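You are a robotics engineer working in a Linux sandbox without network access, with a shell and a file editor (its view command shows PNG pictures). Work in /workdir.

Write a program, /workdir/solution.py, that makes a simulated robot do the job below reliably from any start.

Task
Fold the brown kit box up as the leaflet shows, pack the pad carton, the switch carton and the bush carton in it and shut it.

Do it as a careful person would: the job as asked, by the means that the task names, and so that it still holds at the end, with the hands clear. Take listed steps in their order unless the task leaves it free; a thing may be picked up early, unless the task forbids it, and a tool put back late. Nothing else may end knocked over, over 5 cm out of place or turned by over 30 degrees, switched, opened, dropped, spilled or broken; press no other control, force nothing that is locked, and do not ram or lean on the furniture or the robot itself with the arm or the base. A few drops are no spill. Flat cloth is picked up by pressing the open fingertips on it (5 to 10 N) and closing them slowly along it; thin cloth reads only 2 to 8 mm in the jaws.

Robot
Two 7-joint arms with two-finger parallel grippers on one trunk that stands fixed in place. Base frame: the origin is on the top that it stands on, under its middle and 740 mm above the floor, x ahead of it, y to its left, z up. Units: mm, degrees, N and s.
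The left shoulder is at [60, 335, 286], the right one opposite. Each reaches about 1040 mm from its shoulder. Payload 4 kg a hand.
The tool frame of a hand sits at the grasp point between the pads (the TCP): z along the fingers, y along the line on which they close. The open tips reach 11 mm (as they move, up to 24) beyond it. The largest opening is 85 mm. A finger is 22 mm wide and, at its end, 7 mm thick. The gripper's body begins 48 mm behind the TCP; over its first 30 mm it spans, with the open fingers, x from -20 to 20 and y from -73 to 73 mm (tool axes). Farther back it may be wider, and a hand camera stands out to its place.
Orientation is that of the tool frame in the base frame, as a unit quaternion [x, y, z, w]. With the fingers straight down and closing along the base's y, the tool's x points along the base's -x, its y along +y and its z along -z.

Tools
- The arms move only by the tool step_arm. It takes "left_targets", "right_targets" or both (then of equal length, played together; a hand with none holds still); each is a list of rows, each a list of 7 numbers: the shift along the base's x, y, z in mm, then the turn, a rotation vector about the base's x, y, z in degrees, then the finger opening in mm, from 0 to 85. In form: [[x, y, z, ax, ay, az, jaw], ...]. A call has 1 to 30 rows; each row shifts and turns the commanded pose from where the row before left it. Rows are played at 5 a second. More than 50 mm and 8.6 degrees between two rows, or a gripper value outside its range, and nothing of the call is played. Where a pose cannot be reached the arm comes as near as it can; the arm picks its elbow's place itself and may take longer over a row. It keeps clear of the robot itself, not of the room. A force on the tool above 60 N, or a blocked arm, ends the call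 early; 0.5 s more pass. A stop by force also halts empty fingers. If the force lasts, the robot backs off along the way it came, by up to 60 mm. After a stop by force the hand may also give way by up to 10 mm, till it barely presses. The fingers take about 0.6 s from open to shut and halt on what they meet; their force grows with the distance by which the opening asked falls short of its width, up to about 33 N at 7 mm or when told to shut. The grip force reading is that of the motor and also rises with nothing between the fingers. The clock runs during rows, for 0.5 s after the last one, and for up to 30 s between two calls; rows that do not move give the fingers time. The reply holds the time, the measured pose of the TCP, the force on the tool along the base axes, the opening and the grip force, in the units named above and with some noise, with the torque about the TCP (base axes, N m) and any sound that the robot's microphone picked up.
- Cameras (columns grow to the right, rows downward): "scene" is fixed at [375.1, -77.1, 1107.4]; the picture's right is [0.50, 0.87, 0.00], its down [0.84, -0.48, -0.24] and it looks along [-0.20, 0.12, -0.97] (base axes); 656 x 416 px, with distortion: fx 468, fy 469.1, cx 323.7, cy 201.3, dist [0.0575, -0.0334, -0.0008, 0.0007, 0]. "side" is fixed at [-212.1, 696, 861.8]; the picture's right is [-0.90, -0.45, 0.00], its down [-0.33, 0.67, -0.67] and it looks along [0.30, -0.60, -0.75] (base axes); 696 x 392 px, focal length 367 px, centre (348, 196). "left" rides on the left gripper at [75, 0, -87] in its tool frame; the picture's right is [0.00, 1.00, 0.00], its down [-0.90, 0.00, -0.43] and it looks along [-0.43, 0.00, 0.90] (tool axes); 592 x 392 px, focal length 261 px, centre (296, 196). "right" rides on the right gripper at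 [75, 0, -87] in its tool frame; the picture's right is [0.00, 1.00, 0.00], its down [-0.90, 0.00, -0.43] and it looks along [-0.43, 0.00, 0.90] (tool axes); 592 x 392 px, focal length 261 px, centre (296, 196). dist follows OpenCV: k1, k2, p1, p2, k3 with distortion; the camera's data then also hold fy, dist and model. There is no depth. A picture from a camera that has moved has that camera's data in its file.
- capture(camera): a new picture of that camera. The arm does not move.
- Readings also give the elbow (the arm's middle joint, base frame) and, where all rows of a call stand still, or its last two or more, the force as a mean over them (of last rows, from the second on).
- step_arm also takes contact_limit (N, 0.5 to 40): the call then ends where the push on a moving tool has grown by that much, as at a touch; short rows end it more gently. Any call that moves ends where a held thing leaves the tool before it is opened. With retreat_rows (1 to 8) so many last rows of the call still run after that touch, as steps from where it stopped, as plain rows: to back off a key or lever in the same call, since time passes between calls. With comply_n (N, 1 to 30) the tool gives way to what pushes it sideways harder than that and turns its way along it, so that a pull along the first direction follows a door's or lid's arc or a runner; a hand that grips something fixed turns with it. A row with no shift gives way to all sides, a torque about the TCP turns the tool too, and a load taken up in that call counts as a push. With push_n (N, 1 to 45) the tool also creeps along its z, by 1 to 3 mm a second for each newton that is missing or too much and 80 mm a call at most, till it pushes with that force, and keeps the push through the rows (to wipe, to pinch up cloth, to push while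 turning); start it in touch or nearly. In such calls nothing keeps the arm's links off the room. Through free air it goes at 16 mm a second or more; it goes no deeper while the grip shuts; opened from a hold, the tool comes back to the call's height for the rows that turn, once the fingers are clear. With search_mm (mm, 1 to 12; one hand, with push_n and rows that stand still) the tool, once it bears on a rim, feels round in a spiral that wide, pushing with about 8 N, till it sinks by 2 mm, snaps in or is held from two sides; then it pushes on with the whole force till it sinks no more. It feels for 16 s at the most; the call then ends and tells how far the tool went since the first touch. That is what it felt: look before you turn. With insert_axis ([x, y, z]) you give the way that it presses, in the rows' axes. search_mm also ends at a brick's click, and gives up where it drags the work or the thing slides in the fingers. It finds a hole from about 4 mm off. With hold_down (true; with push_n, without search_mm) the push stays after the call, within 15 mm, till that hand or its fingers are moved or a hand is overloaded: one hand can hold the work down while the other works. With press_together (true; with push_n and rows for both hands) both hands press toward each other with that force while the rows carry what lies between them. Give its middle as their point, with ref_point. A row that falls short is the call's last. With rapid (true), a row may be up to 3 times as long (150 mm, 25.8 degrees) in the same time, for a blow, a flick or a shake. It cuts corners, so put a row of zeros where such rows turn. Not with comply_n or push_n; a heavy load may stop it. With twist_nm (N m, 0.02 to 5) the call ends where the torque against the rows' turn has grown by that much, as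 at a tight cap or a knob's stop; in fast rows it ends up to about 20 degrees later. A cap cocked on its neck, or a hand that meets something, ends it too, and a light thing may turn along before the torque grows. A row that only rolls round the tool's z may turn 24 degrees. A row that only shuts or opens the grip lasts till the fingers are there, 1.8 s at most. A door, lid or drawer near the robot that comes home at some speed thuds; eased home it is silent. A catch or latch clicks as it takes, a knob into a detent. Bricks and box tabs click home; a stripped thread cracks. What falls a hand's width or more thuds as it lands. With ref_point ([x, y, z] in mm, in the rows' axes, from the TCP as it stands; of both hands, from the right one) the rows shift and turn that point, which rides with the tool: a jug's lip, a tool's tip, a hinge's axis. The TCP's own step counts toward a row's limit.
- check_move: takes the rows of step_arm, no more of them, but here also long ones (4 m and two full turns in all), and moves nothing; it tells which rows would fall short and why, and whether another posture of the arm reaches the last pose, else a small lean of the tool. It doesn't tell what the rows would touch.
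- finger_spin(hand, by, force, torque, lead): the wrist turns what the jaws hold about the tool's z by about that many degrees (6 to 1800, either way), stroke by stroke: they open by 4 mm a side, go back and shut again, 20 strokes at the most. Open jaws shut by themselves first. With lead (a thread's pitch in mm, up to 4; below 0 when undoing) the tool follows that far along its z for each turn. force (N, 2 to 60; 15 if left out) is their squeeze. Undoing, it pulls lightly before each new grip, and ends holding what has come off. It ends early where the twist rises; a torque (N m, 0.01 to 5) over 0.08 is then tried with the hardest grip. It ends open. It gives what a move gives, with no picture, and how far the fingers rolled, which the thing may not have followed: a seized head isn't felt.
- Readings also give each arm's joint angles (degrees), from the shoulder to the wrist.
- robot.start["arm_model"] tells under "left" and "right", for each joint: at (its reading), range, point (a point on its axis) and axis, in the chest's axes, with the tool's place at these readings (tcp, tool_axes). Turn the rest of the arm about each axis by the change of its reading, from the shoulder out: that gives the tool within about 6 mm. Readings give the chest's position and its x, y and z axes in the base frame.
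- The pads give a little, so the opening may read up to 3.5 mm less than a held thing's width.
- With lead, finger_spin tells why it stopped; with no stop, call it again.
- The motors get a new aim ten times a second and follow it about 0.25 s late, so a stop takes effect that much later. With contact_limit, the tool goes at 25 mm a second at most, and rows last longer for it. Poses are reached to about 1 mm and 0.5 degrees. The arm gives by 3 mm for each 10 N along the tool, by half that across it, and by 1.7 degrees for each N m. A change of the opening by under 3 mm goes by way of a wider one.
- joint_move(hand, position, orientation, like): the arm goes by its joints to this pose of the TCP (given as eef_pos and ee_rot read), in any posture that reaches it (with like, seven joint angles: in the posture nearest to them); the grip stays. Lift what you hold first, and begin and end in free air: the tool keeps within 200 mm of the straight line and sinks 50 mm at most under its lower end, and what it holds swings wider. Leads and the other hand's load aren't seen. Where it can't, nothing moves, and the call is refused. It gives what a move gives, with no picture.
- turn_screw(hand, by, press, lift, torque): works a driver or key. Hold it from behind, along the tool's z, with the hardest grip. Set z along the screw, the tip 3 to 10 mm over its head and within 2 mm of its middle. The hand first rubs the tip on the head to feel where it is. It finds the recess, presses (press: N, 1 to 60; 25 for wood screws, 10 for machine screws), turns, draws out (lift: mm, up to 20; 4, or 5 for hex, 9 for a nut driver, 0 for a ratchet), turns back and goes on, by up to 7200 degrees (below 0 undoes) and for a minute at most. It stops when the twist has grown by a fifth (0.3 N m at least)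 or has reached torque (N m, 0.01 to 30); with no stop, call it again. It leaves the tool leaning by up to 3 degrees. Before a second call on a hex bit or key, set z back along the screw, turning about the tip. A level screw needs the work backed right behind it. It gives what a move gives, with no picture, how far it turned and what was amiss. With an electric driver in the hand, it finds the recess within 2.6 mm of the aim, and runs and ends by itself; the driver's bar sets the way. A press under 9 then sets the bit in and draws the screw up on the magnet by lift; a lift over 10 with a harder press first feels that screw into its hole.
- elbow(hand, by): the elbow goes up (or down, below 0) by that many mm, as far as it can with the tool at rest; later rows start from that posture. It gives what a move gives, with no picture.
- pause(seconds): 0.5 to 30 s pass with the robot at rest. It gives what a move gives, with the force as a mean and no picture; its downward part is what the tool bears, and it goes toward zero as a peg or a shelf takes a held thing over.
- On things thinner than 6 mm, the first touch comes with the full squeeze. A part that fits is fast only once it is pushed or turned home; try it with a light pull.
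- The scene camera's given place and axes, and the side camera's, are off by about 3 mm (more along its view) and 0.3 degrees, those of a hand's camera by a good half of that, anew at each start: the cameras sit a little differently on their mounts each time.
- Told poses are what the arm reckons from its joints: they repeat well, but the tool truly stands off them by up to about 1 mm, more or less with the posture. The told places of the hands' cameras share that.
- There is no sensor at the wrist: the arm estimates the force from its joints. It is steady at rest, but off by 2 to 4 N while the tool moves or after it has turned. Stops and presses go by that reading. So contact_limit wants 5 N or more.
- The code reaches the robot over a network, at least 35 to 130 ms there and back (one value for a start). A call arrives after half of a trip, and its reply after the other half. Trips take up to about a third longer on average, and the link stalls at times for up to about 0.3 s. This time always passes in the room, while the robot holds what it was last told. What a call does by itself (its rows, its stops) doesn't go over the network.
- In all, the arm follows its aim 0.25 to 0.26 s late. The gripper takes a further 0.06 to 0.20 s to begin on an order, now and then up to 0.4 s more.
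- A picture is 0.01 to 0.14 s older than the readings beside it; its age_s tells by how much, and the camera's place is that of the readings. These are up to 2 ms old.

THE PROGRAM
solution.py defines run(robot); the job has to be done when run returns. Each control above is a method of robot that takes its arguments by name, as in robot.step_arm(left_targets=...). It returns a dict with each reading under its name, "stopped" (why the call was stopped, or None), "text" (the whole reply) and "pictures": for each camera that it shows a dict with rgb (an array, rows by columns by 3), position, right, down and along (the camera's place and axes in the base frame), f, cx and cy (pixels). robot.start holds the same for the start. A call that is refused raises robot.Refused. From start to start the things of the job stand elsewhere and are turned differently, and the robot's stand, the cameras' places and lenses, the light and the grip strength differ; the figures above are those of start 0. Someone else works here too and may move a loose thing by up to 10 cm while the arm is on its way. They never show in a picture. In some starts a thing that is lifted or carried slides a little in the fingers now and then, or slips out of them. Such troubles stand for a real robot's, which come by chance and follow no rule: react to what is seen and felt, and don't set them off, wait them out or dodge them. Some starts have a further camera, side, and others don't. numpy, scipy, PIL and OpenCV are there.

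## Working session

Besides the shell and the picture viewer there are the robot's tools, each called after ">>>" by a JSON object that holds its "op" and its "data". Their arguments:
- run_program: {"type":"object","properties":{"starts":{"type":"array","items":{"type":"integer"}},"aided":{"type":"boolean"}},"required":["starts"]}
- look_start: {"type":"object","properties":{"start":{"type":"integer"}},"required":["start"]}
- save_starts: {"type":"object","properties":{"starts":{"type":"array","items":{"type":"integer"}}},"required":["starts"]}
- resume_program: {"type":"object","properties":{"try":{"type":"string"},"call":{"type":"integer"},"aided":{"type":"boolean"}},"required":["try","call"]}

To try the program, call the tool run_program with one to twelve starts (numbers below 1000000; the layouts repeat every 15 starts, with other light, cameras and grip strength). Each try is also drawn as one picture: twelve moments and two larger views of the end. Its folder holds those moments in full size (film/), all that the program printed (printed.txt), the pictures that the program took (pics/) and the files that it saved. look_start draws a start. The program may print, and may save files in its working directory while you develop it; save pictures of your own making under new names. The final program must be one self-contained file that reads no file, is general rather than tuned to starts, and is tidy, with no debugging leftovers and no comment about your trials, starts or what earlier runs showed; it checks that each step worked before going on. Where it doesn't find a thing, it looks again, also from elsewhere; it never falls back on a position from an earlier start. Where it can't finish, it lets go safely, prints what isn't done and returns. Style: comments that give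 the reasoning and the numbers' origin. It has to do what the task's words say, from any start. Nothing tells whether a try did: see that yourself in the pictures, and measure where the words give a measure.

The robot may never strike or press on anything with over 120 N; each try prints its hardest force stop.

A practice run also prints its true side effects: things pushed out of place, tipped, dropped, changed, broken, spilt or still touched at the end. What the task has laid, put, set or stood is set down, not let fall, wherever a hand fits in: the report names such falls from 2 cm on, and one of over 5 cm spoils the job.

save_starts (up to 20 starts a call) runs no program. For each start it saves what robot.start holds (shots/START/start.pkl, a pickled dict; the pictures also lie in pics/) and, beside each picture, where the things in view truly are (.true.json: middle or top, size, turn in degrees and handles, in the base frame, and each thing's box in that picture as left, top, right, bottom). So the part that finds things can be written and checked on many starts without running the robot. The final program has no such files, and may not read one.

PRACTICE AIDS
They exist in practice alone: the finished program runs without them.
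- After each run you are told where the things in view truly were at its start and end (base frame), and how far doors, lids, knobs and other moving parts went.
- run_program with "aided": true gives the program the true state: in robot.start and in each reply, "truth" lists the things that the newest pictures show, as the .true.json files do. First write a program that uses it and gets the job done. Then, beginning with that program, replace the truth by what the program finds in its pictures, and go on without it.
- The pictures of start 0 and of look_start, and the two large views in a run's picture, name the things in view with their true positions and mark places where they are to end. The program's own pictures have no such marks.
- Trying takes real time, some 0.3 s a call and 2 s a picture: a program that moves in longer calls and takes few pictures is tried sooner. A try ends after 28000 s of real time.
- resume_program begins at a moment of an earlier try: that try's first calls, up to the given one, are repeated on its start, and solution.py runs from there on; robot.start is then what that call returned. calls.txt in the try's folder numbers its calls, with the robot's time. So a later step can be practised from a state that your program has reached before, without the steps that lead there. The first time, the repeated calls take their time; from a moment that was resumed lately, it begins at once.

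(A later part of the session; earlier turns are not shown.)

```bash
cd /workdir && cat src/p6_work.py
```

```text
# ---------------------------------------------------------------- the handwork

class Hands(Eyes):
    """Brings the hands to their work, and the work to the hands. Poses are in the box frame."""

    def go(self, hand, path, **options):
        path = [self.box.pose(pose) for pose in path]
        trace = self.room.rehearse(hand, self.joints(hand), [self.told[hand]] + path)[0]
        gaps = self.room.clearance(hand, trace, np.full(len(trace), path[-1].jaw), [self.balls(OTHER[hand])], -60)
        if gaps.min() < min(0, gaps[0] - 2):
            raise Unreachable("the %s arm would touch something" % hand)
        if not self.play(hand, path, **options):
            raise Trouble("the %s hand was stopped" % hand)

    def give(self, hand, force):
        """How far beyond a pose the hand must be told to go to push with a force there."""
        turn = rz(self.box.yaw)
        return turn.T @ compliance(hand, self.joints(hand)) @ turn @ force

    def here(self, hand):
        told = self.told[hand]
        return Pose(self.box.from_base(self.measured(hand).p), rz(-self.box.yaw) @ told.R, told.jaw)

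    def insist(self, hand, pose):
        """Make up for what the arm has given way at a pose. Returns that shift."""
        short = pose.p - self.here(hand).p
        short *= min(1, 8 / max(norm(short), 1e-6))
        self.go(hand, [shifted(pose, short)])
        return short

    def still_there(self, place):
        if not self.spot_box() or shift_between(place, self.box) > 25:
            raise Trouble("the box isn't where it was")

    def engage(self, job, newtons=32):
        """Set one hand to hold the box (32 N hold it against some 20 N) and bring the other
        to the start of a job."""
        place, best = self.box, None
        for plan in plans(self.room, job, place, {hand: self.joints(hand) for hand in HANDS})[:12]:
            hand, other, hold = plan.hand, OTHER[plan.hand], HOLDS[job.hold][plan.hold]
            holder, merit = self.room.rehearse(other, plan.hold_q, [place.pose(pose) for pose in hold])
            merit = min(merit, self.room.rehearse(
                hand, plan.q, [place.pose(pose) for pose in job.paths[plan.way]],
                [(arm_balls(other, holder[-1], 0.0), RADII)])[1])
            if merit > (best[0] if best else 0):
                best = merit, plan, holder
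            if merit > 0.7 * plan.merit:
                break
        if best is None:
            raise Unreachable("the arms can't reach the work")
        _, plan, holder = best
        hand, other, hold = plan.hand, OTHER[plan.hand], HOLDS[job.hold][plan.hold]
        self.note("plan", plan, best[0])  # dev
        self.withdraw(hand)
        if self.holding != (other, job.hold, plan.hold, newtons) or np.abs(holder[-1] - self.joints(other)).max() > 20:
            self.withdraw(other)
            self.make_way(hand, holder[[0, -1]])
            self.travel(other, place.pose(hold[0]), plan.hold_q, self.things())
            self.still_there(place)
            if job.hold != "front":
                give = self.give(other, -newtons * Z)  # an arm far off its aim counts as blocked
                self.go(other, [shifted(hold[1], 3 * Z)], mm=20)
                self.holding = other, job.hold, plan.hold, newtons
                self.go(other, [shifted(hold[1], give * min(1, 27 / norm(give)) - Z)], mm=7, rest=1)
        self.travel(hand, self.box.pose(job.paths[plan.way][0]), plan.q, self.things())
        self.still_there(self.box)
        return hand, job.ways[plan.way], plan.hold

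    def arrange(self, stages, elsewhere):
        """Have the box lie where a step of the first of some stages can be done, with no carton
        in the way. Returns that step."""
        for _ in range(6):
            self.see_box()
            jobs, angles = [], dict(self.angles)
            for stage in stages:
                jobs.append([step.job(angles, step.name, step.top) for step in stage])
                for step in stage:
                    angles.update(step.result)
            merits = [suits(self.room, job, self.box, {}, moved=False) for job in jobs[0]]
            k = int(np.argmax(merits))
            if merits[k] > 0.12 and not elsewhere:
                low = hand_balls(*jobs[0][k].stack)[..., 9:11, :].reshape(-1, 3)
                if jobs[0][k].hold:
                    self.clear_away(self.box.to_base(low[low[:, 2] < 45]), 22, [self.box])
                return stages[0][k]
            self.move_box(jobs, elsewhere)
            elsewhere = False
        raise Trouble("the box doesn't get to where the arms reach it")

    def move_box(self, jobs, elsewhere):
        """Slide the box to a better place: by a side if one stands up, else by friction."""
        grips, dots = carry_job(self.angles), card_dots(self.angles)[::2]

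        def toll(place):
            return (0.3 * len(self.in_the_way(place.to_base(dots), 35)) + ramp(footing(self.room, place), 45, -15)
                    + 20 * (elsewhere and shift_between(self.box, place) < 30)
                    + 20 * bool(grips and suits(self.room, grips, place, {}, moved=False) < 0.35))

        routes = Routes(self.room, self.angles, self.box, grips)
        goal = good_place(self.room, jobs if grips else jobs[:1], routes, bool(grips), toll)
        self.note("move", goal, routes.length(goal))  # dev
        for hand in HANDS:
            self.withdraw(hand)
        for _ in range(5):
            route = routes.to(goal)
            self.clear_away(np.vstack([place.to_base(dots) for place in route]), 20, route)
            self.carry(route, grips) if grips else self.drag(route)
            if shift_between(self.box, goal) < 10:
                return
            routes = Routes(self.room, self.angles, self.box, grips)
            if np.isinf(routes.length(goal)):
                return

    def reach_along(self, route, poses):
        """Bring a hand over one of some poses with which it can go far along the box's route."""
        place = self.box
        for count in sorted({len(route), len(route) * 2 // 3 + 1, len(route) // 3 + 1, 1})[::-1]:
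            part = route[:count]
            paths = [[place.pose(shifted(pose, 65 * Z))] + [p.pose(pose) for p in [place] + part]
                     for pose in poses]
            try:
                hand, k = self.alone(paths)
            except Unreachable:
                continue
            self.still_there(place)
            return hand, poses[k], part
        raise Trouble("no arm reaches the box to move it")

    def carry(self, route, grips):
        hand, grip, route = self.reach_along(route, [grips.ways[k] for k in np.nonzero(grips.merit > 0.7)[0]])
        self.go(hand, [grip], mm=20)
        self.go(hand, [grip._replace(jaw=0)], jaw=85, rest=3)
        start = self.measured(hand)
        if self.holds(hand, CARD):
            self.play(hand, [place.pose(grip._replace(jaw=0)) for place in route], mm=14, laden=True)
            end = self.measured(hand)
            yaw = self.box.yaw + turn_between(start.R, end.R)[2]
            self.set_box(Place(*(end.p - rz(yaw) @ grip.p)[:2], wrap(yaw)))
        self.let_go(hand, grip.jaw)
        self.see_box()

    def drag(self, route):
        # The pads grip card better than the bench does. The blank's weight is centred at y = 65.
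        presses = [pressing((0, y, CARD), azimuth, tilt, flip) for y in (65, 40, 90, 10)
                   for tilt, flip in ((20, 1), (20, -1), (40, 1)) for azimuth in range(0, 360, 30)]
        hand, press, route = self.reach_along(route, presses)
        press = shifted(press, self.give(hand, -8 * Z) - Z)
        self.go(hand, [shifted(press, 10 * Z), press], mm=15)
        self.play(hand, [place.pose(press) for place in route], mm=8)
        self.withdraw(hand)
        self.set_box(route[-1])
        self.see_box()

    def in_the_way(self, points, gap):
        """The loose cartons that lie near some points or on the card."""
        return [name for name, carton in self.cartons.items() if not self.is_packed(name) and (
            carton.p[2] > carton.size[2] / 2 + 1 or cdist(carton.dots[:, :2], points[:, :2]).min(initial=gap) < gap)]

    def dots_around(self, name):
        """Dots on the box and on all cartons but one."""
        return np.vstack([self.box.to_base(card_dots(self.angles))]
                         + [carton.dots for other, carton in self.cartons.items() if other != name])

    def clear_away(self, points, gap, places):
        """Put the cartons aside that lie near some points, clear of the box at some places."""
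        self.see_cartons()
        for _ in range(6):
            near = self.in_the_way(points, gap)
            for name in near:
                try:
                    self.put_aside(name, places)
                    break
                except Unreachable:  # one of the others may hem it in
                    if name == near[-1]:
                        self.draw_clear(name)
            if not near:
                return

    def free_spots(self, name, places):
        """Spots for a carton that are clear of the box at some places, the handiest first."""
        carton = self.cartons[name]
        radius = np.hypot(*carton.size[:2]) / 2
        needed = np.vstack([place.to_base(card_dots(self.angles)[::3]) for place in [self.box] + places])
        spots = self.room.places(25, [0]) * [1, 1, 0]
        reaches = np.array([norm((spots - SHOULDER * MIRROR[hand])[:, :2]) for hand in HANDS]).min(0)
        slack = np.min([self.room.inside(spots) - radius - 10, self.room.gaps(spots + 70 * Z) - 80,
                        cdist(spots[:, :2], needed[:, :2]).min(1) - radius - 40,
                        cdist(spots[:, :2], self.dots_around(name)[:, :2]).min(1) - radius - 28,
                        reaches - 200, 680 - reaches], 0)
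        home = places[-1].to_base(0 * Z)
        free = self.room.gaps(np.linspace(spots, home, 12) + 70 * Z).min(0)
        cost = (norm(spots - carton.p) + 2 * norm(spots - home)
                - 8 * np.minimum(slack, 30) - 4 * np.minimum(free, 100))
        chosen = []
        for spot in spots[slack > 0][np.argsort(cost[slack > 0])]:
            if all(norm(spot - other) > 60 for other in chosen):
                chosen.append(spot)
        return chosen[:20]

    def put_aside(self, name, places, onward=None):
        """Move a carton to a free spot; with an onward goal, to one from where it can go on."""
        carton, dots = self.cartons[name], self.dots_around(name)
        for spot in self.free_spots(name, places):
            goals = [carton.at(Place(*spot[:2], carton.place.yaw + turn)) for turn in (0, 45, -45, 90)]
            if onward:
                goals = [goal for goal in goals
                         if best_arm(self.room, carton_paths(self.room, goal, [onward], dots)[0], self.home)]
            if len(goals) > 2:  # such a spot will still do if the carton ends a little off
                with contextlib.suppress(Unreachable):
                    return self.move_carton(name, goals)
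        raise Unreachable("there is no spot for the %s carton" % name)

    def draw_clear(self, name):
        """Draw a carton by its top away from what hems it in or props it up."""
        paths = drag_paths(self.room, self.cartons[name], self.dots_around(name))
        hand, k = self.alone(paths)
        _, press, end = paths[k]
        self.note("drag", name, hand)  # dev
        self.play(hand, [shifted(press, 18 * Z)], mm=20)
        self.play(hand, [shifted(press, -15 * Z)], contact_limit=6)
        touch = self.measured(hand)._replace(jaw=0)
        touch = shifted(touch, compliance(hand, self.joints(hand)) @ (-6 * Z))
        self.play(hand, [touch, shifted(touch, end.p - press.p)], contact_limit=15)
        self.withdraw(hand)
        self.find_fallen(name, end.p)

    def move_carton(self, name, goals):
        """Pick a carton up and set it down at one of some goals."""
        seen, box = self.cartons[name], self.box
        paths, ends = carton_paths(self.room, seen, goals, self.dots_around(name))
        hand, k = self.alone(paths)
        (over, at, *way, to), goal = paths[k], ends[k]
        self.note("carton", name, hand, goal)  # dev
        self.spot_box()
        self.see_carton(name)
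        now = self.cartons[name]
        turn = wrap(2 * (now.place.yaw - seen.place.yaw)) / 2
        if abs(turn) > 10 or norm(now.p - seen.p) > 15 or shift_between(box, self.box) > 15:
            raise Trouble("the %s carton or the box isn't where it was" % name)
        at = now.place._replace(yaw=turn).pose(shifted(at, -seen.p * [1, 1, 0]))
        self.play(hand, [raised(at, 36)._replace(jaw=over.jaw)], mm=20)
        if not self.play(hand, [at._replace(jaw=over.jaw)], contact_limit=8):
            self.withdraw(hand)
            self.find_fallen(name, at.p)
            if norm(self.cartons[name].p - now.p) < 6:
                self.draw_clear(name)
            raise Trouble("the fingers don't get down beside the %s carton" % name)
        width = at.jaw
        at, to, *way = (pose._replace(jaw=width - 10) for pose in (at, to, *way))  # the full squeeze takes 7 mm
        self.play(hand, [at], jaw=85, rest=3)
        arrived = self.holds(hand, width) and self.deliver(
            hand, [shifted(at, 10 * Z)] + way, to, box if goal.p[2] > goal.half + 1 else None)
        if not arrived and self.is_laden(hand) and norm(self.told[hand].p - at.p) > 3:
            last = np.argmin([norm(pose.p - self.told[hand].p) for pose in way])
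            self.deliver(hand, way[last::-1], at)
        self.resync(hand)
        self.let_go(hand, max(width, self.measured(hand).jaw) + 7)
        if not arrived:
            self.dropped.add(name)
            self.find_fallen(name, self.told[hand].p)
            raise Trouble("the %s carton didn't get to its place" % name)
        self.cartons[name] = goal
        self.dropped.discard(name)
        self.see_carton(name) if seen.flat else self.find_fallen(name, goal.p)

    def deliver(self, hand, way, end, box=None):
        """Take a held carton along a way and down till it stands. True if that is at the end pose,
        which may have been planned inside the box at some place."""
        low = [shifted(end, 32 * Z)] if box else []  # no pause high up, but just over the other cartons
        if not self.play(hand, way + low, mm=25, degrees=8, laden=True):
            return False
        if box and self.spot_box():  # only now is it seen from close by
            if shift_between(box, self.box) > 25:
                return False
            end = end._replace(p=self.box.to_base(box.from_base(end.p)))
        for limit in (6, 8):  # the force reading's own swings can end a first go
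            above = self.told[hand].p[2] - end.p[2]
            if above > 7 and self.is_laden(hand):
                self.play(hand, [shifted(end, above * Z), shifted(end, -3 * Z)], laden=True, contact_limit=limit)
        self.note("put", hand, self.measured(hand).p[2] - end.p[2])  # dev
        # It may have slid down in the fingers; in the box it may also stand on another carton.
        return self.is_laden(hand) and self.measured(hand).p[2] < end.p[2] + (16 if box else 25)


class Packer(Hands):
    """The leaflet's steps."""

    def lift_edge(self, hand, way, name, length):
        """Raise a flat panel by friction: the fingers stand on the bench, press on its edge
        towards the crease with 14 N, and carry the edge along its arc against the crease's
        200 N mm. Returns once the edge stays clear of the bench."""
        crease = way.crease
        for newtons in (14, 14, 17, 17):
            if self.angles.get(name, 0) > 9:
                return
            self.go(hand, [way.at(length + 8, 4)], mm=25)
            bias = self.force(hand)
            self.go(hand, [way.at(length + 8, -3.5), way.at(length - 2, -3.5)], mm=5)
            for _ in range(3):
                give = self.give(hand, -newtons * crease.out - 2 * Z) - crease.out
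                self.go(hand, [shifted(self.here(hand), give)], rest=1)
                if (self.force(hand) - bias) @ rz(self.box.yaw) @ crease.out > 0.8 * newtons:
                    break
            self.note("pre", hand)  # dev
            hinge = shifted(self.here(hand), -(length + 1) * crease.out)
            self.go(hand, [shifted(hinge, length * crease.ray(a) + self.give(
                hand, 200 / length * crease.ray(a + 90) - newtons * crease.ray(a)))
                for a in np.linspace(0, 50, 7)[1:]], mm=30)
            self.go(hand, [way.at(length + 14, 45), way.at(length + 14, 60)], mm=15)
            self.gauge(name, 20, sweep(name, 0, 40))
        if self.angles[name] <= 9:
            raise Trouble("the %s doesn't come up from the bench" % name)

    def fold(self, step):
        name, length, rest = step.name, PANELS[step.name].length, step.result[step.name]
        hand, way, _ = self.engage(fold_job(self.angles, name, step.top))
        self.lift_edge(hand, way, name, length)
        start = min(self.angles[name], 20)
        self.go(hand, [way.at(length + 12, 40), way.against((0, 0), start, length, gap=12)], mm=20)
        over = [way.against((0, 0), a, length) for a in np.linspace(start, step.top, 15)]
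        self.go(hand, over, mm=15)
        self.insist(hand, over[-1])
        self.wait(SET_TIME)
        self.note("top", hand)  # dev
        self.angles.update(step.result)
        self.go(hand, [way.against((0, 0), a, length, gap=5) for a in np.linspace(step.top, rest - 8, 8)[1:]], mm=20)
        self.withdraw(hand)
        self.check(step)

    def fold_ear(self, step):
        name, now = step.name, self.angles[step.name]
        hand, way, _ = self.engage(ear_job(self.angles, name, step.top), 22)
        self.go(hand, [way.at(now, 14)], mm=20)
        self.go(hand, [way.at(a) for a in np.linspace(now, step.top, 12)], mm=20)
        self.wait(SET_TIME)
        self.note("top", hand)  # dev
        self.angles.update(step.result)
        self.go(hand, [way.at(a) for a in (120, 100, 75, 60)] + way.nudge() * ("front" in name), mm=18)
        self.withdraw(hand)
        self.check(step)

    def check(self, step):
        rest = step.result[step.name]
        self.inspect(step.name, rest, rest - 9, sweep(step.name, -40 * ("ear" in step.name), rest + 20))

    def roll_over(self, step):
        hand, way, _ = self.engage(roll_job(self.angles, step.name, step.top))
        path, end, out = roll_path(way), 18 * np.sign(way.lean), way.crease.out
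        if self.angles.get("front wall", 0) < 20:
            edge = Pusher(Crease("wall top", {}), way.along, way.lean, way.flip)
            self.lift_edge(hand, edge, "inner wall", 60.9 if way.along else 57.9)  # on a tab, or between them
            self.go(hand, [way.at(124, 4, along=end)], mm=20)
        else:
            self.go(hand, [way.at(85, 85, along=end), way.at(85, 45, along=end)], mm=20)
            path = path[6:]
        self.angles.update(zip(FRONT, (50, 25, 75)))  # where it springs back to unless it latches
        bias = self.force(hand)
        self.go(hand, path, mm=9)
        self.note("over", hand)  # dev
        self.latch(hand, way, bias)
        self.angles.update(step.result)

    def latch(self, hand, way, bias):
        """The tabs are over their slots only while the inner wall lies flat against the ears.
        The lower finger draws it there with 12 N, twice what the creases take and well short
        of what drags the box, and the upper finger presses the wall top down."""
        def draw(pose_at, newtons):
            nonlocal pull
            for _ in range(4):
                self.go(hand, [pose_at(pull)], mm=5, rest=2)
                short = newtons + (self.force(hand) - bias) @ rz(self.box.yaw) @ out
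                if abs(short) < 2:
                    break
                pull = min(pull + np.clip(short * soft, -4, 4), 12)

        end, out, clicks = 18 * np.sign(way.lean), way.crease.out, self.clicks
        soft = self.give(hand, out) @ out + 0.2  # mm a newton, the fingers' give included
        pull = 12 * soft - 7.5
        self.go(hand, [way.at(-17, 28, -1, end), way.at(-7, 22, -1, end), way.at(pull - 2, 15, -1, end)], mm=5)
        draw(lambda pull: way.at(pull, 8, -1, end), 13)
        self.note("pull", hand, pull)  # dev
        self.go(hand, [way.at(pull, 64 - 92 * abs(sin(way.lean)), -1, end), way.astride(pull, 64, 0)], mm=6, jaw=10)
        for newtons in (11, 14, 17):
            draw(lambda pull: way.astride(pull, 64, 13), newtons)
            self.note("draw", hand, pull)  # dev
            rest = self.force(hand)[2]  # dev
            press = shifted(way.astride(pull + 1.5, 53, 13), self.give(hand, -(23 + newtons) * Z))
            self.go(hand, [way.astride(pull, 58, 13), press], mm=4, rest=2)
            self.note("press", hand)  # dev
            if self.clicks > clicks:  # that comes at 80 degrees; 42 N press the wall top square
                self.angles.update(dict.fromkeys(FRONT, 90))
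                more = np.clip(42 - self.force(hand)[2] + bias[2], 0, 16)
                self.play(hand, [self.box.pose(shifted(press, self.give(hand, -more * Z)))], mm=3, rest=4)
                self.note("more", hand, more, rest, bias[2])  # dev
                break
        self.go(hand, [way.astride(-8, 66, 13), way.astride(-20, 72, 0)])
        self.withdraw(hand)
        if self.clicks == clicks:
            raise Trouble("the tabs haven't clicked home")

    def raise_back(self, step):
        """The lid is first carried up by its flap. That holds it straight, so that the back
        wall's crease is the one to yield; it then stays the softer of the two."""
        hand, way, _ = self.engage(raise_job(self.angles, step.name, step.top), 20)
        start = self.angles.get("back wall", 0)
        if start < 15:
            self.go(hand, [way.round_flap(start, 95, 50)], mm=20)
            self.go(hand, [way.round_flap(start, 95, 0)], rest=2)
            up = [way.round_flap(a, 95 + a / 4, 0) for a in range(18, 73, 6)]
            self.go(hand, up, mm=25)
            self.wait(SET_TIME)
            self.go(hand, up[:0:-1], mm=30)
            self.go(hand, [way.round_flap(24, 101, 50)], rest=2)
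            self.go(hand, [way.round_flap(24, 101, 50, 60)], mm=20)
            start = self.gauge("back wall", 24, sweep("back wall", 0, 50))
            if start < 15:
                raise Trouble("the lid has sunk back")
        self.go(hand, [shifted(way.behind(start, 30), 85 * Z), way.behind(start, 30)], mm=25, degrees=8, jaw=30)
        self.go(hand, [way.behind(a) for a in np.linspace(start, step.top + 9, 12)], mm=25)
        self.wait(SET_TIME)
        self.note("top", hand)  # dev
        self.go(hand, [way.behind(a, 8) for a in np.linspace(95, 28, 10)]
                + [way.behind(28, 35), shifted(way.behind(28, 35), 80 * Z)], mm=25)
        self.inspect("back wall", 39, 28, sweep("back wall", 0, 70))

    def pack(self, step):
        """Bring a carton into its lane, and those before it back into theirs if they were knocked."""
        names = list(SLOTS)[:list(SLOTS).index(step.name) + 1]
        for hand in HANDS:
            self.withdraw(hand)
        self.see_box()
        self.see_cartons()
        for _ in range(8):
            astray = list(itertools.filterfalse(self.is_packed, names))
            if not astray:
                return
            crowding = len(astray) > 1 and self.in_box(astray[-1])
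            self.advance(astray[-crowding], crowding)
            if self.in_box(astray[-crowding]):  # the hand's camera is now right over the box
                self.spot_box()
                for name in filter(self.in_box, names):
                    self.see_carton(name)
        raise Unreachable("the %s carton doesn't get into the box" % step.name)

    def advance(self, name, out):
        """Take a carton to its lane, or else to a spot where it can be gripped anew, or else just
        clear of what hems it in."""
        pad = self.box.from_base(self.cartons["pad"].p)[0] - SLOTS["pad"]
        slot = Place(SLOTS[name] + pad / 2 * self.is_packed("pad"), 3, 90)
        goal = self.box.pose(self.cartons[name].at(slot, CARD))
        ways = [lambda: self.move_carton(name, [goal]), lambda: self.put_aside(name, [self.box], goal),
                lambda: self.put_aside(name, [self.box])]
        for way in ways[out:]:
            with contextlib.suppress(Unreachable):
                return way()
        self.draw_clear(name)

    def shut(self, step):
        rear, way, k = self.engage(shut_job(self.angles, step.name, step.top))
        front, tucker, start = OTHER[rear], TUCKERS[k], lid_slope(self.angles)

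        def on_flap(lid, flap, gap=0):
            slope = 90 - lid
            return tucker.at(*((-173.4, 52.9) + link(163, slope) + link(27, slope - flap)
                               + link(CARD / 2 + gap, slope - flap + 90)))

        # The front hand keeps the box from sliding till the lid is pressed more down than forward.
        self.go(front, [tucker.at(20, 36), tucker.at(2, 36)], mm=20)
        self.go(rear, [way.behind(start, 30)] + way.swing(start), mm=20)
        self.go(rear, [way.on_lid(45, 105), way.on_lid(55, 84)], mm=8)
        self.note("wings", rear)  # dev
        self.go(rear, [way.on_lid(55, 80, 85), way.on_lid(66, 76, 85), way.on_lid(66, 81, 85)], mm=8)
        self.note("stop", rear)  # dev
        # At 97 degrees the flap's edge just clears the front wall.
        self.go(front, [tucker.at(50, 36), tucker.at(50, 110), on_flap(66, 58, 10)], mm=20)
        self.go(rear, [way.on_lid(66, 83, 85)])
        self.go(front, [on_flap(66, flap) for flap in np.linspace(60, 109, 7)])
        short = self.insist(front, on_flap(66, 109))
        self.note("flap", front)  # dev
        self.go(rear, [way.on_lid(71, 81, 85)], mm=4)
        self.go(front, [shifted(on_flap(lid, 109), short) for lid in (70, 74, 77.5)], mm=6)
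        self.note("down", front)  # dev
        self.go(rear, [way.on_lid(79, 78, 85)], mm=4)
        self.note("in", rear)  # dev
        self.go(front, [shifted(on_flap(77.5, 109), -25 * Y)], mm=6)
        self.go(rear, [way.on_lid(step.top + 1.5, 76, 85)], mm=4)
        self.wait(SET_TIME)
        self.note("shut", rear)  # dev
        self.go(rear, [shifted(way.on_lid(90, 70, 85), 10 * Z), shifted(way.on_lid(90, 60, 85), 90 * Z)], mm=15)
        self.go(front, [tucker.at(40, 130)], mm=20)
        self.angles.update(step.result)
        ajar = itertools.product(range(16, 90, 2), range(10, 60, 7), [64])
        down = [(89, lid, 88 if lid > 80 else 55) for lid in range(60, 97)]
        self.inspect("lid", 91, 85, [{**self.angles, **dict(zip(LID, state))} for state in [*ajar, *down]])

    def work(self):
        """Go through the stages. A step that fails is begun again from a fresh look."""
        doers = {fold_job: self.fold, ear_job: self.fold_ear, roll_job: self.roll_over,
                 raise_job: self.raise_back, pack_job: self.pack, shut_job: self.shut}
        failures, elsewhere = 0, False
        while self.stages:
            try:
                step = self.arrange(self.stages, elsewhere)
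                self.note("step", step.name)  # dev
                doers[step.job](step)
            except Trouble as why:
                failures, elsewhere = failures + 1, isinstance(why, Unreachable)
                if failures > 9:
                    raise
                print("Trying again, as %s." % why)
                self.note("retry", why)  # dev
                self.hands_off()
                if isinstance(why, Blocked):
                    self.room.barred.append(why.goal)
                    self.go_home()
                continue
            failures, elsewhere = 0, False
            self.room.barred.clear()
            self.stages[0].remove(step)
            self.stages = [stage for stage in self.stages if stage]


def run(robot):
    packer = Packer(robot)
    try:
        packer.survey()
        packer.work()
        packer.go_home()
        print("The box is folded, packed and shut.")
    except (Trouble, robot.Refused) as why:
        left = [step.name + " carton" * (step.name in SLOTS) for stage in packer.stages for step in stage]
        print("Giving up, as %s. Not done: %s." % (why, ", ".join(left)))
        with contextlib.suppress(robot.Refused):
            packer.hands_off()
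```

```bash
cd /workdir && cat src/p1_geometry.py src/p2_arm.py
```

```text
import contextlib
import copy
import functools
import itertools
import re
from collections import namedtuple

import cv2
import numpy as np
from scipy import ndimage, optimize
from scipy.sparse.csgraph import dijkstra
from scipy.spatial import cKDTree
from scipy.spatial.distance import cdist
from scipy.spatial.transform import Rotation

# ---------------------------------------------------------------- geometry

X, Y, Z = np.eye(3)
HANDS = ("left", "right")
OTHER = {"left": "right", "right": "left"}
Pose = namedtuple("Pose", "p R jaw")  # a hand: TCP, tool axes as columns, opening


class Trouble(Exception):
    """A step could not be done."""


class Unreachable(Trouble):
    """The arms can't do a thing where it lies."""


class Blocked(Trouble):
    """An arm finds no way to a posture."""

    def __init__(self, hand, q):
        super().__init__("the %s arm finds no free way" % hand)
        self.goal = hand, q


def _turn(degrees, i, j):
    a = np.radians(degrees)
    m = np.zeros(np.shape(a) + (3, 3))
    m[..., 3 - i - j, 3 - i - j] = 1
    m[..., i, i] = m[..., j, j] = np.cos(a)
    m[..., j, i] = np.sin(a)
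    m[..., i, j] = -m[..., j, i]
    return m


def rx(degrees):
    return _turn(degrees, 1, 2)


def ry(degrees):
    return _turn(degrees, 2, 0)


def rz(degrees):
    return _turn(degrees, 0, 1)


def about(axis, degrees):
    return Rotation.from_rotvec(np.asarray(axis, float) * degrees, degrees=True).as_matrix()


def sin(degrees):
    return np.sin(np.radians(degrees))


def cos(degrees):
    return np.cos(np.radians(degrees))


def atan2(y, x):
    return np.degrees(np.arctan2(y, x))


def acos(x):
    return np.degrees(np.arccos(np.clip(x, -1, 1)))


def wrap(degrees):
    return (degrees + 180) % 360 - 180


def norm(v):
    return np.sqrt(np.einsum("...i,...i->...", v, v))


def unit(v):
    v = np.asarray(v, float)
    return v / np.maximum(norm(v), 1e-9)[..., None]


def turn_between(r0, r1):
    return Rotation.from_matrix(r1 @ r0.T).as_rotvec(degrees=True)


class Place(namedtuple("Place", "x y yaw")):
    """Where a thing lies on the bench."""

    def to_base(self, points):
        return np.asarray(points, float) @ rz(self.yaw).T + [self.x, self.y, 0]

    def from_base(self, points):
        return (np.asarray(points, float) - [self.x, self.y, 0]) @ rz(self.yaw)

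    def pose(self, pose):
        return pose._replace(p=self.to_base(pose.p), R=rz(self.yaw) @ pose.R)

    def local(self, pose):
        return pose._replace(p=self.from_base(pose.p), R=rz(-self.yaw) @ pose.R)


def lay(points, places):
    """A thing's points with it lying at each of an array of places."""
    return points @ np.swapaxes(rz(places[:, 2]), 1, 2) + (places * [1, 1, 0])[:, None]


def ramp(value, low, high):
    return np.clip((value - low) / (high - low), 0, 1)


def oblong(length, width, z=0.0, x=0.0):
    return np.array([[-1, -1, 0], [1, -1, 0], [1, 1, 0], [-1, 1, 0]]) * [length / 2, width / 2, 0] + [x, 0, z]


def grid(xs, ys, yaws):
    return np.stack(np.meshgrid(xs, ys, yaws), -1).reshape(-1, 3).astype(float)


def between(a, b, mm, degrees, jaw=85.0):
    """The poses after a up to b, in steps no longer than those given."""
    turn = turn_between(a.R, b.R)
    n = int(max(norm(b.p - a.p) / mm, norm(turn) / degrees, abs(b.jaw - a.jaw) / jaw)) + 1
    return [Pose(a.p + (b.p - a.p) * t, about(turn, t) @ a.R, a.jaw + (b.jaw - a.jaw) * t)
            for t in np.arange(1, n + 1) / n]


def filled(path, mm=25.0, degrees=8.0):
    return path[:1] + [p for a, b in zip(path, path[1:]) for p in between(a, b, mm, degrees)]


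def stacked(paths):
    """Paths of equal length as one Pose of arrays (step, path, ...)."""
    return Pose(*(np.array([[pose[k] for pose in step] for step in zip(*paths)]) for k in range(3)))


def shifted(pose, by):
    return pose._replace(p=pose.p + by)


def reach(jaw):
    """How far the fingertips stand beyond the TCP: they swing on links of 57.5 mm,
    from 11 mm when open to 24 mm when shut."""
    return np.sqrt(57.5 ** 2 - (jaw / 2 - 5.5) ** 2) - 33.0


def tip_at(point, axes, jaw, y=0.0, x=0.0):
    """The pose that puts the spot (x, y) of the fingertips' plane at a point."""
    return Pose(np.asarray(point, float) - axes @ [x, y, reach(jaw)], axes, float(jaw))


def facing(z, x):
    """Tool axes with the fingers along z and the camera towards x."""
    z = unit(z)
    x = unit(x - z * np.dot(x, z))
    return np.column_stack([x, np.cross(z, x), z])


# ---------------------------------------------------------------- the arms

# From robot.start["arm_model"] turned back to zero. The right arm is the left one's
# mirror image and has the same readings.
SHOULDER = np.array([60.0, 330.0, 285.7])
UPPER = np.array([0.0, 11.75, 420.76])
FORE = np.array([0.0, -12.9, 314.36])
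WRIST_TO_TCP = 309.5
LOW = np.array([-175.0, -126, -175, 12, -175, -117, -175])  # the elbow is kept from going straight
HIGH = np.array([175.0, 126, 175, 145, 175, 117, 175])
MIRROR = {"left": np.ones(3), "right": np.array([1.0, -1.0, 1.0])}

# Balls (x, y, z, radius; tool frame) that cover the hand, as measured in pictures:
# palm, body, wrist, the block behind, the camera and the wide housing over the camera.
HAND_BALLS = np.array([
    [0, 0, -68, 27], [0, 0, -108, 43], [0, 0, -150, 43], [0, 0, -200, 43], [0, 0, -255, 48],
    [-42, 0, -93, 25], [80, 0, -98, 24], [58, 26, -150, 28], [58, -26, -150, 28]], float)
ARM_RADII = np.array([52.0, 52, 52, 54, 62, 50, 48, 46, 56])
RADII = np.r_[ARM_RADII, HAND_BALLS[:, 3], [13, 13, 21, 21, 20, 20]]
TIPS = slice(18, 20)
Options = namedtuple("Options", "path q merit")

# The robot's fixed parts as rods (end, end, radius), as measured in pictures: the two
# arms' columns, and the camera post's foot, plate, pole and head (whichever way it's turned).
STAND = [((60, 330, 0), (60, 330, 290), 54), ((60, -330, 0), (60, -330, 290), 54),
         ((0, 0, 0), (0, 0, 35), 50), ((-110, 16, 88), (50, 16, 88), 21),
         ((-110, -16, 88), (50, -16, 88), 21), ((-10, 0, 100), (-185, 0, 865), 24),
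         ((-175, 0, 860), (-155, 0, 845), 95)]


def forward(hand, q):
    """Elbow, wrist, TCP and tool axes at joint angles q (any number of postures)."""
    q, m = np.asarray(q, float), MIRROR[hand]
    a = rz(-q[..., 0]) @ ry(q[..., 1])
    b = a @ rz(q[..., 2]) @ ry(q[..., 3])
    tool = b @ rz(q[..., 4]) @ ry(q[..., 5]) @ rz(q[..., 6] + 180)
    elbow = SHOULDER + a @ UPPER
    wrist = elbow + b @ FORE
    return elbow * m, wrist * m, (wrist + WRIST_TO_TCP * tool[..., 2]) * m, tool * m * m[:, None]


def postures(hand, p, axes, swivels):
    """Joint angles (..., posture, joint) for any number of poses, with the elbow swung out of
    the upright by each of some angles and the wrist bent either way. A pose out of reach gets
    an elbow that is past its range."""
    m, swivel = MIRROR[hand], np.asarray(swivels, float)[:, None]
    tool = (axes * m * m[:, None])[..., None, :, :]
    aim = wrist = p[..., None, :] * m - WRIST_TO_TCP * tool[..., 2] - SHOULDER
    for _ in range(3):  # the links' small sideways offsets are taken up by iterating
        line, d = unit(aim), np.clip(norm(aim), 110, 735)[..., None]
        side = unit(np.cross(Z, line))
        along = (UPPER[2] ** 2 - FORE[2] ** 2 + d * d) / (2 * d)
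        elbow = along * line + np.sqrt(UPPER[2] ** 2 - along ** 2) * (
            cos(swivel) * np.cross(line, side) + sin(swivel) * side)
        q1, q2 = -atan2(elbow[..., 1], elbow[..., 0]), acos(elbow[..., 2] / UPPER[2])
        a = rz(-q1) @ ry(q2)
        fore = np.einsum("...ji,...j->...i", a, line * d - elbow)
        q3, q4 = atan2(fore[..., 1], fore[..., 0]), acos(fore[..., 2] / FORE[2])
        b = a @ rz(q3) @ ry(q4)
        aim = wrist - UPPER[1] * a[..., 1] - FORE[1] * b[..., 1]
    c = np.swapaxes(b, -1, -2) @ tool * [-1, -1, 1]
    return np.concatenate([np.stack(
        [q1, q2, q3, q4, atan2(way * c[..., 1, 2], way * c[..., 0, 2]), way * acos(c[..., 2, 2]),
         atan2(way * c[..., 2, 1], -way * c[..., 2, 0])], -1) for way in (1, -1)], -2)


def compliance(hand, q):
    """How far the TCP gives (mm) for each newton: the 0.3 mm of the robot's description, and
    more at full stretch, where the four large joints yield (1100 N m a radian, as measured)."""
    levers = (forward(hand, q + 0.01 * np.eye(7)[:4])[2] - forward(hand, q)[2]) / np.radians(0.01)
    return 0.3 * np.eye(3) + levers.T @ levers / 1100e3


def joint_room(q):
    """Degrees left to the nearest end of a joint's range. The folded elbow's count double:
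    that limit is one of distance alone."""
    return np.minimum(q - LOW, (HIGH - q) * [1, 1, 1, 2, 1, 1, 1]).min(-1)


def swing(q0, q1):
    """How far apart two postures are; a roll of the hand counts for little."""
    return np.abs((q1 - q0) * [1, 1, 1, 1, 1, 1, 0.4]).max(-1)


def follow(hand, q, path):
    """The joint angles (pose, posture, joint) that step_arm takes along a path from each of
    the postures q: it moves the joints as little as it can. Also each posture's worst miss."""
    m, q = MIRROR[hand], np.array(q, float)
    trace, miss = [], np.zeros(len(q))
    for pose in path:
        tool = pose.R * m * m[:, None]
        aim = pose.p * m - WRIST_TO_TCP * tool[:, 2]
        for _ in range(3):
            frames = [rz(-q[:, 0])]
            for k, turn in enumerate((ry, rz, ry, rz, ry, rz), 1):
                frames.append(frames[-1] @ turn(q[:, k]))
            axes = np.stack([f[..., 1 if k % 2 else 2] for k, f in enumerate(frames)], 1)
            axes[:, 0] *= -1
            fore = frames[3] @ FORE
            arm = frames[1] @ UPPER + fore
            levers = np.stack([arm, arm, fore, fore, 0 * arm, 0 * arm, 0 * arm], 1)
            jacobian = np.concatenate([np.cross(axes, levers) / 300, axes], 2)
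            d = tool @ np.swapaxes(frames[6] * [-1, -1, 1], 1, 2)
            twist = np.stack([d[:, 2, 1] - d[:, 1, 2], d[:, 0, 2] - d[:, 2, 0],
                              d[:, 1, 0] - d[:, 0, 1]], 1) / 2
            error = np.concatenate([(aim - SHOULDER - arm) / 300, twist], 1)
            square = np.swapaxes(jacobian, 1, 2) @ jacobian + 1e-3 * np.eye(6)
            q = q + np.degrees((jacobian @ np.linalg.solve(square, error[..., None]))[..., 0])
        miss = np.maximum(miss, 300 * norm(error))
        trace.append(q)
    return np.array(trace), miss


def hand_balls(p, axes, jaw):
    """The middles of the balls that cover a hand; the last six are tips and knuckles."""
    jaw = np.asarray(jaw, float)
    fingers = [np.stack([0 * jaw, way * y, z], -1)
               for y, z in ((jaw / 2 + 4, reach(jaw) - 14), (jaw / 2 + 16, reach(jaw) - 48),
                            (46 + jaw / 6, -62 - jaw / 5)) for way in (1, -1)]
    fixed = np.broadcast_to(HAND_BALLS[:, :3], jaw.shape + (len(HAND_BALLS), 3))
    local = np.concatenate([fixed, np.stack(fingers, -2)], -2)
    return local @ np.swapaxes(axes, -1, -2) + p[..., None, :]


def arm_balls(hand, q, jaw):
    """The middles of the balls (RADII) that cover an arm and its hand."""
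    elbow, wrist, p, axes = forward(hand, q)
    shoulder = SHOULDER * MIRROR[hand]
    links = [shoulder + (elbow - shoulder) * t for t in (0.2, 0.4, 0.6, 0.8, 1.0)]
    links += [elbow + (wrist - elbow) * t for t in (0.25, 0.5, 0.75, 1.0)]
    return np.concatenate([np.stack(links, -2), hand_balls(p, axes, jaw)], -2)


def to_rod(points, a, b):
    d, w = np.subtract(b, a, dtype=float), points - a
    t = np.clip(np.einsum("...i,...i->...", w, d) / norm(d) ** 2, 0, 1)
    return norm(w - t[..., None] * d)


def to_stand(points):
    return np.min([to_rod(points, a, b) - r for a, b, r in STAND], 0)


def to_balls(points, middles, radii):
    """Each point's distance from the nearest of some balls."""
    return (cdist(points.reshape(-1, 3), middles) - radii).min(-1).reshape(points.shape[:-1])


def hand_gap(pose, dots):
    """The least gap between some dots and a hand without its fingers' last 38 mm. The fingers'
    links form a wedge, 39 mm thick, that widens by 32 mm a side at once and then up to 62."""
    local = (dots - pose.p) @ pose.R
    x, y, z = np.abs(local[:, 0]), np.abs(local[:, 1]) - pose.jaw / 2, local[:, 2] - reach(pose.jaw)
    wedge = np.max([x - 19.5, z + 38, 0.47 * (y - 15) + 0.88 * (z + 38), 0.78 * (y - 32) + 0.62 * (z + 47),
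                    y - 62 + pose.jaw / 3, -z - 120], 0)
    return np.minimum(wedge, to_balls(local, HAND_BALLS[:, :3], HAND_BALLS[:, 3])).min(initial=500)


def finger_gap(pose, dots):
    x, y, z = np.abs((dots - pose.p) @ pose.R - (reach(pose.jaw) - 20) * Z).T
    return np.max([x - 11, np.abs(y - pose.jaw / 2 - 6.5) - 6.5, z - 20], 0).min()


BENCH = (1200.0, 750.0)


def block(place, faces):
    """A convex block as rows of outward normal and offset, from a normal and a point a face."""
    return np.array([[*n, n @ place.to_base(point)]
                     for normal, point in faces for n in [rz(place.yaw) @ unit(normal)]])


class Room:
    """What the arms keep clear of: the bench, the wall along its back, the leaflet's wedge of
    420 by 193 by 265 mm, and the robot's own stand."""

    def __init__(self, bench, leaflet):
        self.bench = bench
        self.barred = []  # hands and postures to which no way was found
        self.blocks = [block(bench, [(-Y, BENCH[1] / 2 * Y)]), block(leaflet, [
            (X, 212 * X), (-X, -212 * X), (Z, 268 * Z), (rx(62) @ Z, -3 * Y), (rx(8) @ Y, 196 * Y)])]

    def inside(self, points):
        """How far points lie inside the bench's edge."""
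        return (np.array(BENCH) / 2 - np.abs(self.bench.from_base(points)[..., :2])).min(-1)

    def places(self, step, yaws):
        places = grid(*(np.arange(-size / 2, size / 2, step) for size in BENCH), yaws)
        return self.bench.to_base(places) + self.bench.yaw * Z

    def gaps(self, points, stand=True):
        gap = to_stand(points) if stand else np.inf
        for faces in self.blocks:
            gap = np.minimum(gap, (points @ faces[:, :3].T - faces[:, 3]).max(-1))
        return gap

    def clearance(self, hand, q, jaw, others=(), floor=None):
        """The least gap between an arm and the room, itself and other sets of balls. Without
        a floor to stay over, the fingers may touch the bench and the hand come close to it."""
        balls = arm_balls(hand, q, jaw)
        gap = self.gaps(balls)
        gap[..., :2] = 500  # the upper arm grows out of its column
        upper = to_rod(balls[..., 9:, :], SHOULDER * MIRROR[hand], balls[..., 4:5, :]) - 50
        gap[..., 9:] = np.minimum(gap[..., 9:], upper)
        if floor is None:
            height = balls[..., 2] + 20
            height[..., TIPS] = 500
        else:
            height = balls[..., 2] - floor
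        gap = np.minimum(gap, height)
        for middles, radii in others:
            gap = np.minimum(gap, to_balls(balls, middles, radii))
        return (gap - RADII).min(-1)

    def merit(self, hand, q, jaw, others=()):
        """How good a run of postures (step, ..., joint) is: below 0 it can't be played, at 1
        there is ample room both in the joints and round the arm."""
        leap = np.abs(np.diff(q, axis=0, prepend=q[:1])).max((0, -1))
        room = np.minimum(joint_room(q), np.abs(q[..., 5]))  # a straight wrist makes the elbow swing
        merit = np.minimum((room.min(0) - 3) / 17, np.minimum((100 - leap) / 40, 1))
        fit = merit > 0
        if fit.any():
            jaw = np.broadcast_to(jaw, q.shape[:-1])
            gap = self.clearance(hand, q[:, fit], jaw[:, fit], others).min(0)
            merit[fit] = np.minimum(merit[fit], (gap - 6) / 34)
        return merit

    def options(self, hand, paths, others=(), swivels=(-35, 0, 35)):
        """The ways in which an arm could play any of some paths (a Pose of arrays: step, path),
        reckoned with the elbow's swing held fixed: each one's path, postures and merit."""
        span = norm(paths.p - WRIST_TO_TCP * paths.R[..., 2] - SHOULDER * MIRROR[hand])
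        near = np.nonzero((span.min(0) > 240) & (span.max(0) < 730))[0]
        q = postures(hand, paths.p[:, near], paths.R[:, near], swivels)
        merit = self.merit(hand, q, paths.jaw[:, near, None], others)
        for barred in (posture for which, posture in self.barred[-3:] if which == hand):
            merit[np.abs(q[0] - barred)[..., :6].max(-1) < 40] = 0
        path, posture = np.nonzero(merit > 0)
        return Options(near[path], q[:, path, posture], merit[path, posture])

    def rehearse(self, hand, q, path, others=()):
        """The postures that an arm will really go through along a path, and their merit."""
        path = filled(path)
        trace, miss = follow(hand, [q], path)
        merit = self.merit(hand, trace, np.array([[pose.jaw] for pose in path]), others)
        leap = np.abs(np.diff(trace, axis=0, prepend=trace[:1])).max()
        return trace[:, 0], min(merit[0], 2 - miss[0], (40 - leap) / 20)

    def way(self, hand, q0, q1, jaw, others, floor, shunned):
        """Postures that lead from q0 to q1 by straight lines in the joints: two random trees
        are grown till they meet, and the result is cut short. None if there is no way."""
        ends = np.array([q0, q1])
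        end_gaps = self.clearance(hand, ends, jaw, others, floor)
        shunned = [(q, min(25, np.abs(ends - q)[:, :4].max(1).min() - 1)) for q in shunned]

        def advance(a, b):
            """The posture b, or one a little short of what bars the way to it."""
            line = np.linspace(a, b, int(swing(a, b) / 2.5) + 2)
            # 35 mm are asked for, less close to an end that has less itself.
            near_end = end_gaps - 2 + 0.6 * swing(line[:, None], ends)
            free = self.clearance(hand, line, jaw, others, floor) >= np.minimum(35, near_end.min(1))
            for q, radius in shunned:
                free &= np.abs(line - q)[:, :4].max(1) > radius
            return b if free.all() else line[max(free.argmin() - 3, 0)]

        def grow(tree, aim):
            k = int(norm((np.array([branch[-1] for branch in tree]) - aim) * weight).argmin())
            new = advance(tree[k][-1], aim)
            if new is aim or swing(tree[k][-1], new) > 5:
                tree.append(tree[k] + [new])
                return new
            return None

        def cut_short(way):
            way = [way[0]] + [q for a, b in zip(way, way[1:]) for q in ((a + b) / 2, b)]
            short, k = way[:1], 0
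            while k < len(way) - 1:
                k = next(j for j in range(len(way) - 1, k, -1) if j == k + 1 or advance(way[k], way[j]) is way[j])
                short.append(way[k])
            return short

        if advance(q0, q1) is q1:
            return [q0, q1]
        weight = np.array([1, 1.5, 1, 1.2, 0.6, 0.8, 0.3])
        chance, trees = np.random.default_rng(len(shunned)), ([[q0]], [[q1]])
        for n in range(3000):
            aim = q0 + (q1 - q0) * chance.random(7) + chance.normal(0, min(15 + n / 20, 55), 7)
            aim[[1, 3]] *= chance.uniform((-0.6, 0.3), 1.0)  # the free space is overhead
            aim[[1, 3]] = np.maximum(aim[[1, 3]], (-32, 30))  # beyond that joint_move refuses
            new = grow(trees[n % 2], np.clip(aim, LOW + 8, HIGH - 8))
            if new is not None and grow(trees[1 - n % 2], new) is new:
                return cut_short(cut_short(trees[1][-1] + trees[0][-1][-2::-1])[::-1])
        return None


class Arms:
    """Moves the robot, and keeps track of the poses that it has been told."""

    def __init__(self, robot):
        self.robot, self.room, self.clicks = robot, None, 0
        self.reply = robot.pause(seconds=0.5)
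        self.told = {hand: self.measured(hand) for hand in HANDS}

    def measured(self, hand):
        return Pose(np.array(self.reply[hand + "_eef_pos"]),
                    Rotation.from_quat(self.reply[hand + "_ee_rot"]).as_matrix(),
                    float(np.clip(self.reply[hand + "_width"], 0, 85)))

    def joints(self, hand):
        return np.array(self.reply[hand + "_joint angles"])

    def force(self, hand):
        return np.array(self.reply[hand + "_wrist_force"])

    def balls(self, hand):
        return arm_balls(hand, self.joints(hand), self.told[hand].jaw), RADII

    def wait(self, seconds):
        self.reply = self.robot.pause(seconds=seconds)

    def resync(self, hand):
        self.told[hand] = self.measured(hand)._replace(jaw=self.told[hand].jaw)

    def play(self, hand, path, mm=10.0, degrees=5.0, jaw=12.0, rest=0, laden=False, **options):
        """Take a hand through some poses, by at most so much a row. True if it got to the
        end, False if it was stopped or a pose was out of its reach."""
        poses = [p for a, b in zip([self.told[hand]] + path, path)
                 for p in between(a, b, mm, degrees, jaw)] + [path[-1]] * rest
        while poses:
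            poses = between(self.told[hand], poses[0], 45, 8) + poses[1:]
            batch, poses = poses[:30], poses[30:]
            rows = [[*(b.p - a.p).tolist(), *turn_between(a.R, b.R).tolist(),
                     float(np.clip(b.jaw, 0, 85))] for a, b in zip([self.told[hand]] + batch, batch)]
            self.reply = self.robot.step_arm(**{hand + "_targets": rows}, **options)
            self.told[hand], text = batch[-1], self.reply["text"]
            self.clicks += sum(heard.count("click") for heard in re.findall("heard:.*", text))
            if self.reply["stopped"] or "out of reach" in text:
                row = re.search(r"stopped in row (\d+)", text)
                done = min(int(row.group(1)), len(batch)) if row else len(batch)
                self.told[hand] = batch[done - 1]
                self.resync(hand)
                if laden or "left the tool" not in text:
                    return False
                poses = batch[done - 1:] + poses  # card that was only pressed on is reported too
        return True

    def travel(self, hand, pose, q, things, floor=25.0):
        """Go through free air to a pose in the posture q, clear of some sets of balls."""
        others = [self.balls(OTHER[hand])] + list(things)
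        if self.told[hand].jaw > pose.jaw + 20:
            self.play(hand, [self.told[hand]._replace(jaw=pose.jaw)], jaw=30)
        jaw = self.told[hand].jaw
        shunned = []
        for _ in range(4):
            way = self.room.way(hand, self.joints(hand), q, jaw, others, floor, shunned)
            if way is None:
                break
            # joint_move picks its own way; over short hops that is the straight one.
            hops = [hop for a, b in zip(way, way[1:]) if swing(a, b) > 1
                    for hop in np.linspace(a, b, int(swing(a, b) / 45) + 2)[1:]]
            shunned.append(next((hop for hop in hops if not self.hop(hand, hop)), None))
            if shunned[-1] is None:
                if norm(self.told[hand].p - pose.p) > 0.5 or abs(jaw - pose.jaw) > 0.5:
                    self.play(hand, [pose], jaw=30)
                return
        raise Blocked(hand, q)

    def hop(self, hand, q):
        """True if the arm got to a posture."""
        _, _, p, axes = forward(hand, q)
        try:
            self.reply = self.robot.joint_move(
                hand=hand, position=p.tolist(), like=q.tolist(),
                orientation=Rotation.from_matrix(axes).as_quat().tolist())
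        except self.robot.Refused:
            self.note("refused", hand, q)  # dev
            now = self.joints(hand)
            return swing(now, q) > 24 and self.hop(hand, (now + q) / 2) and self.hop(hand, q)
        self.note("hop", hand, q)  # dev
        self.told[hand] = Pose(p, axes, self.told[hand].jaw)
        if self.reply["stopped"]:
            self.resync(hand)
            raise Trouble("the %s arm was stopped on its way" % hand)
        return swing(self.joints(hand), q) < 30
```

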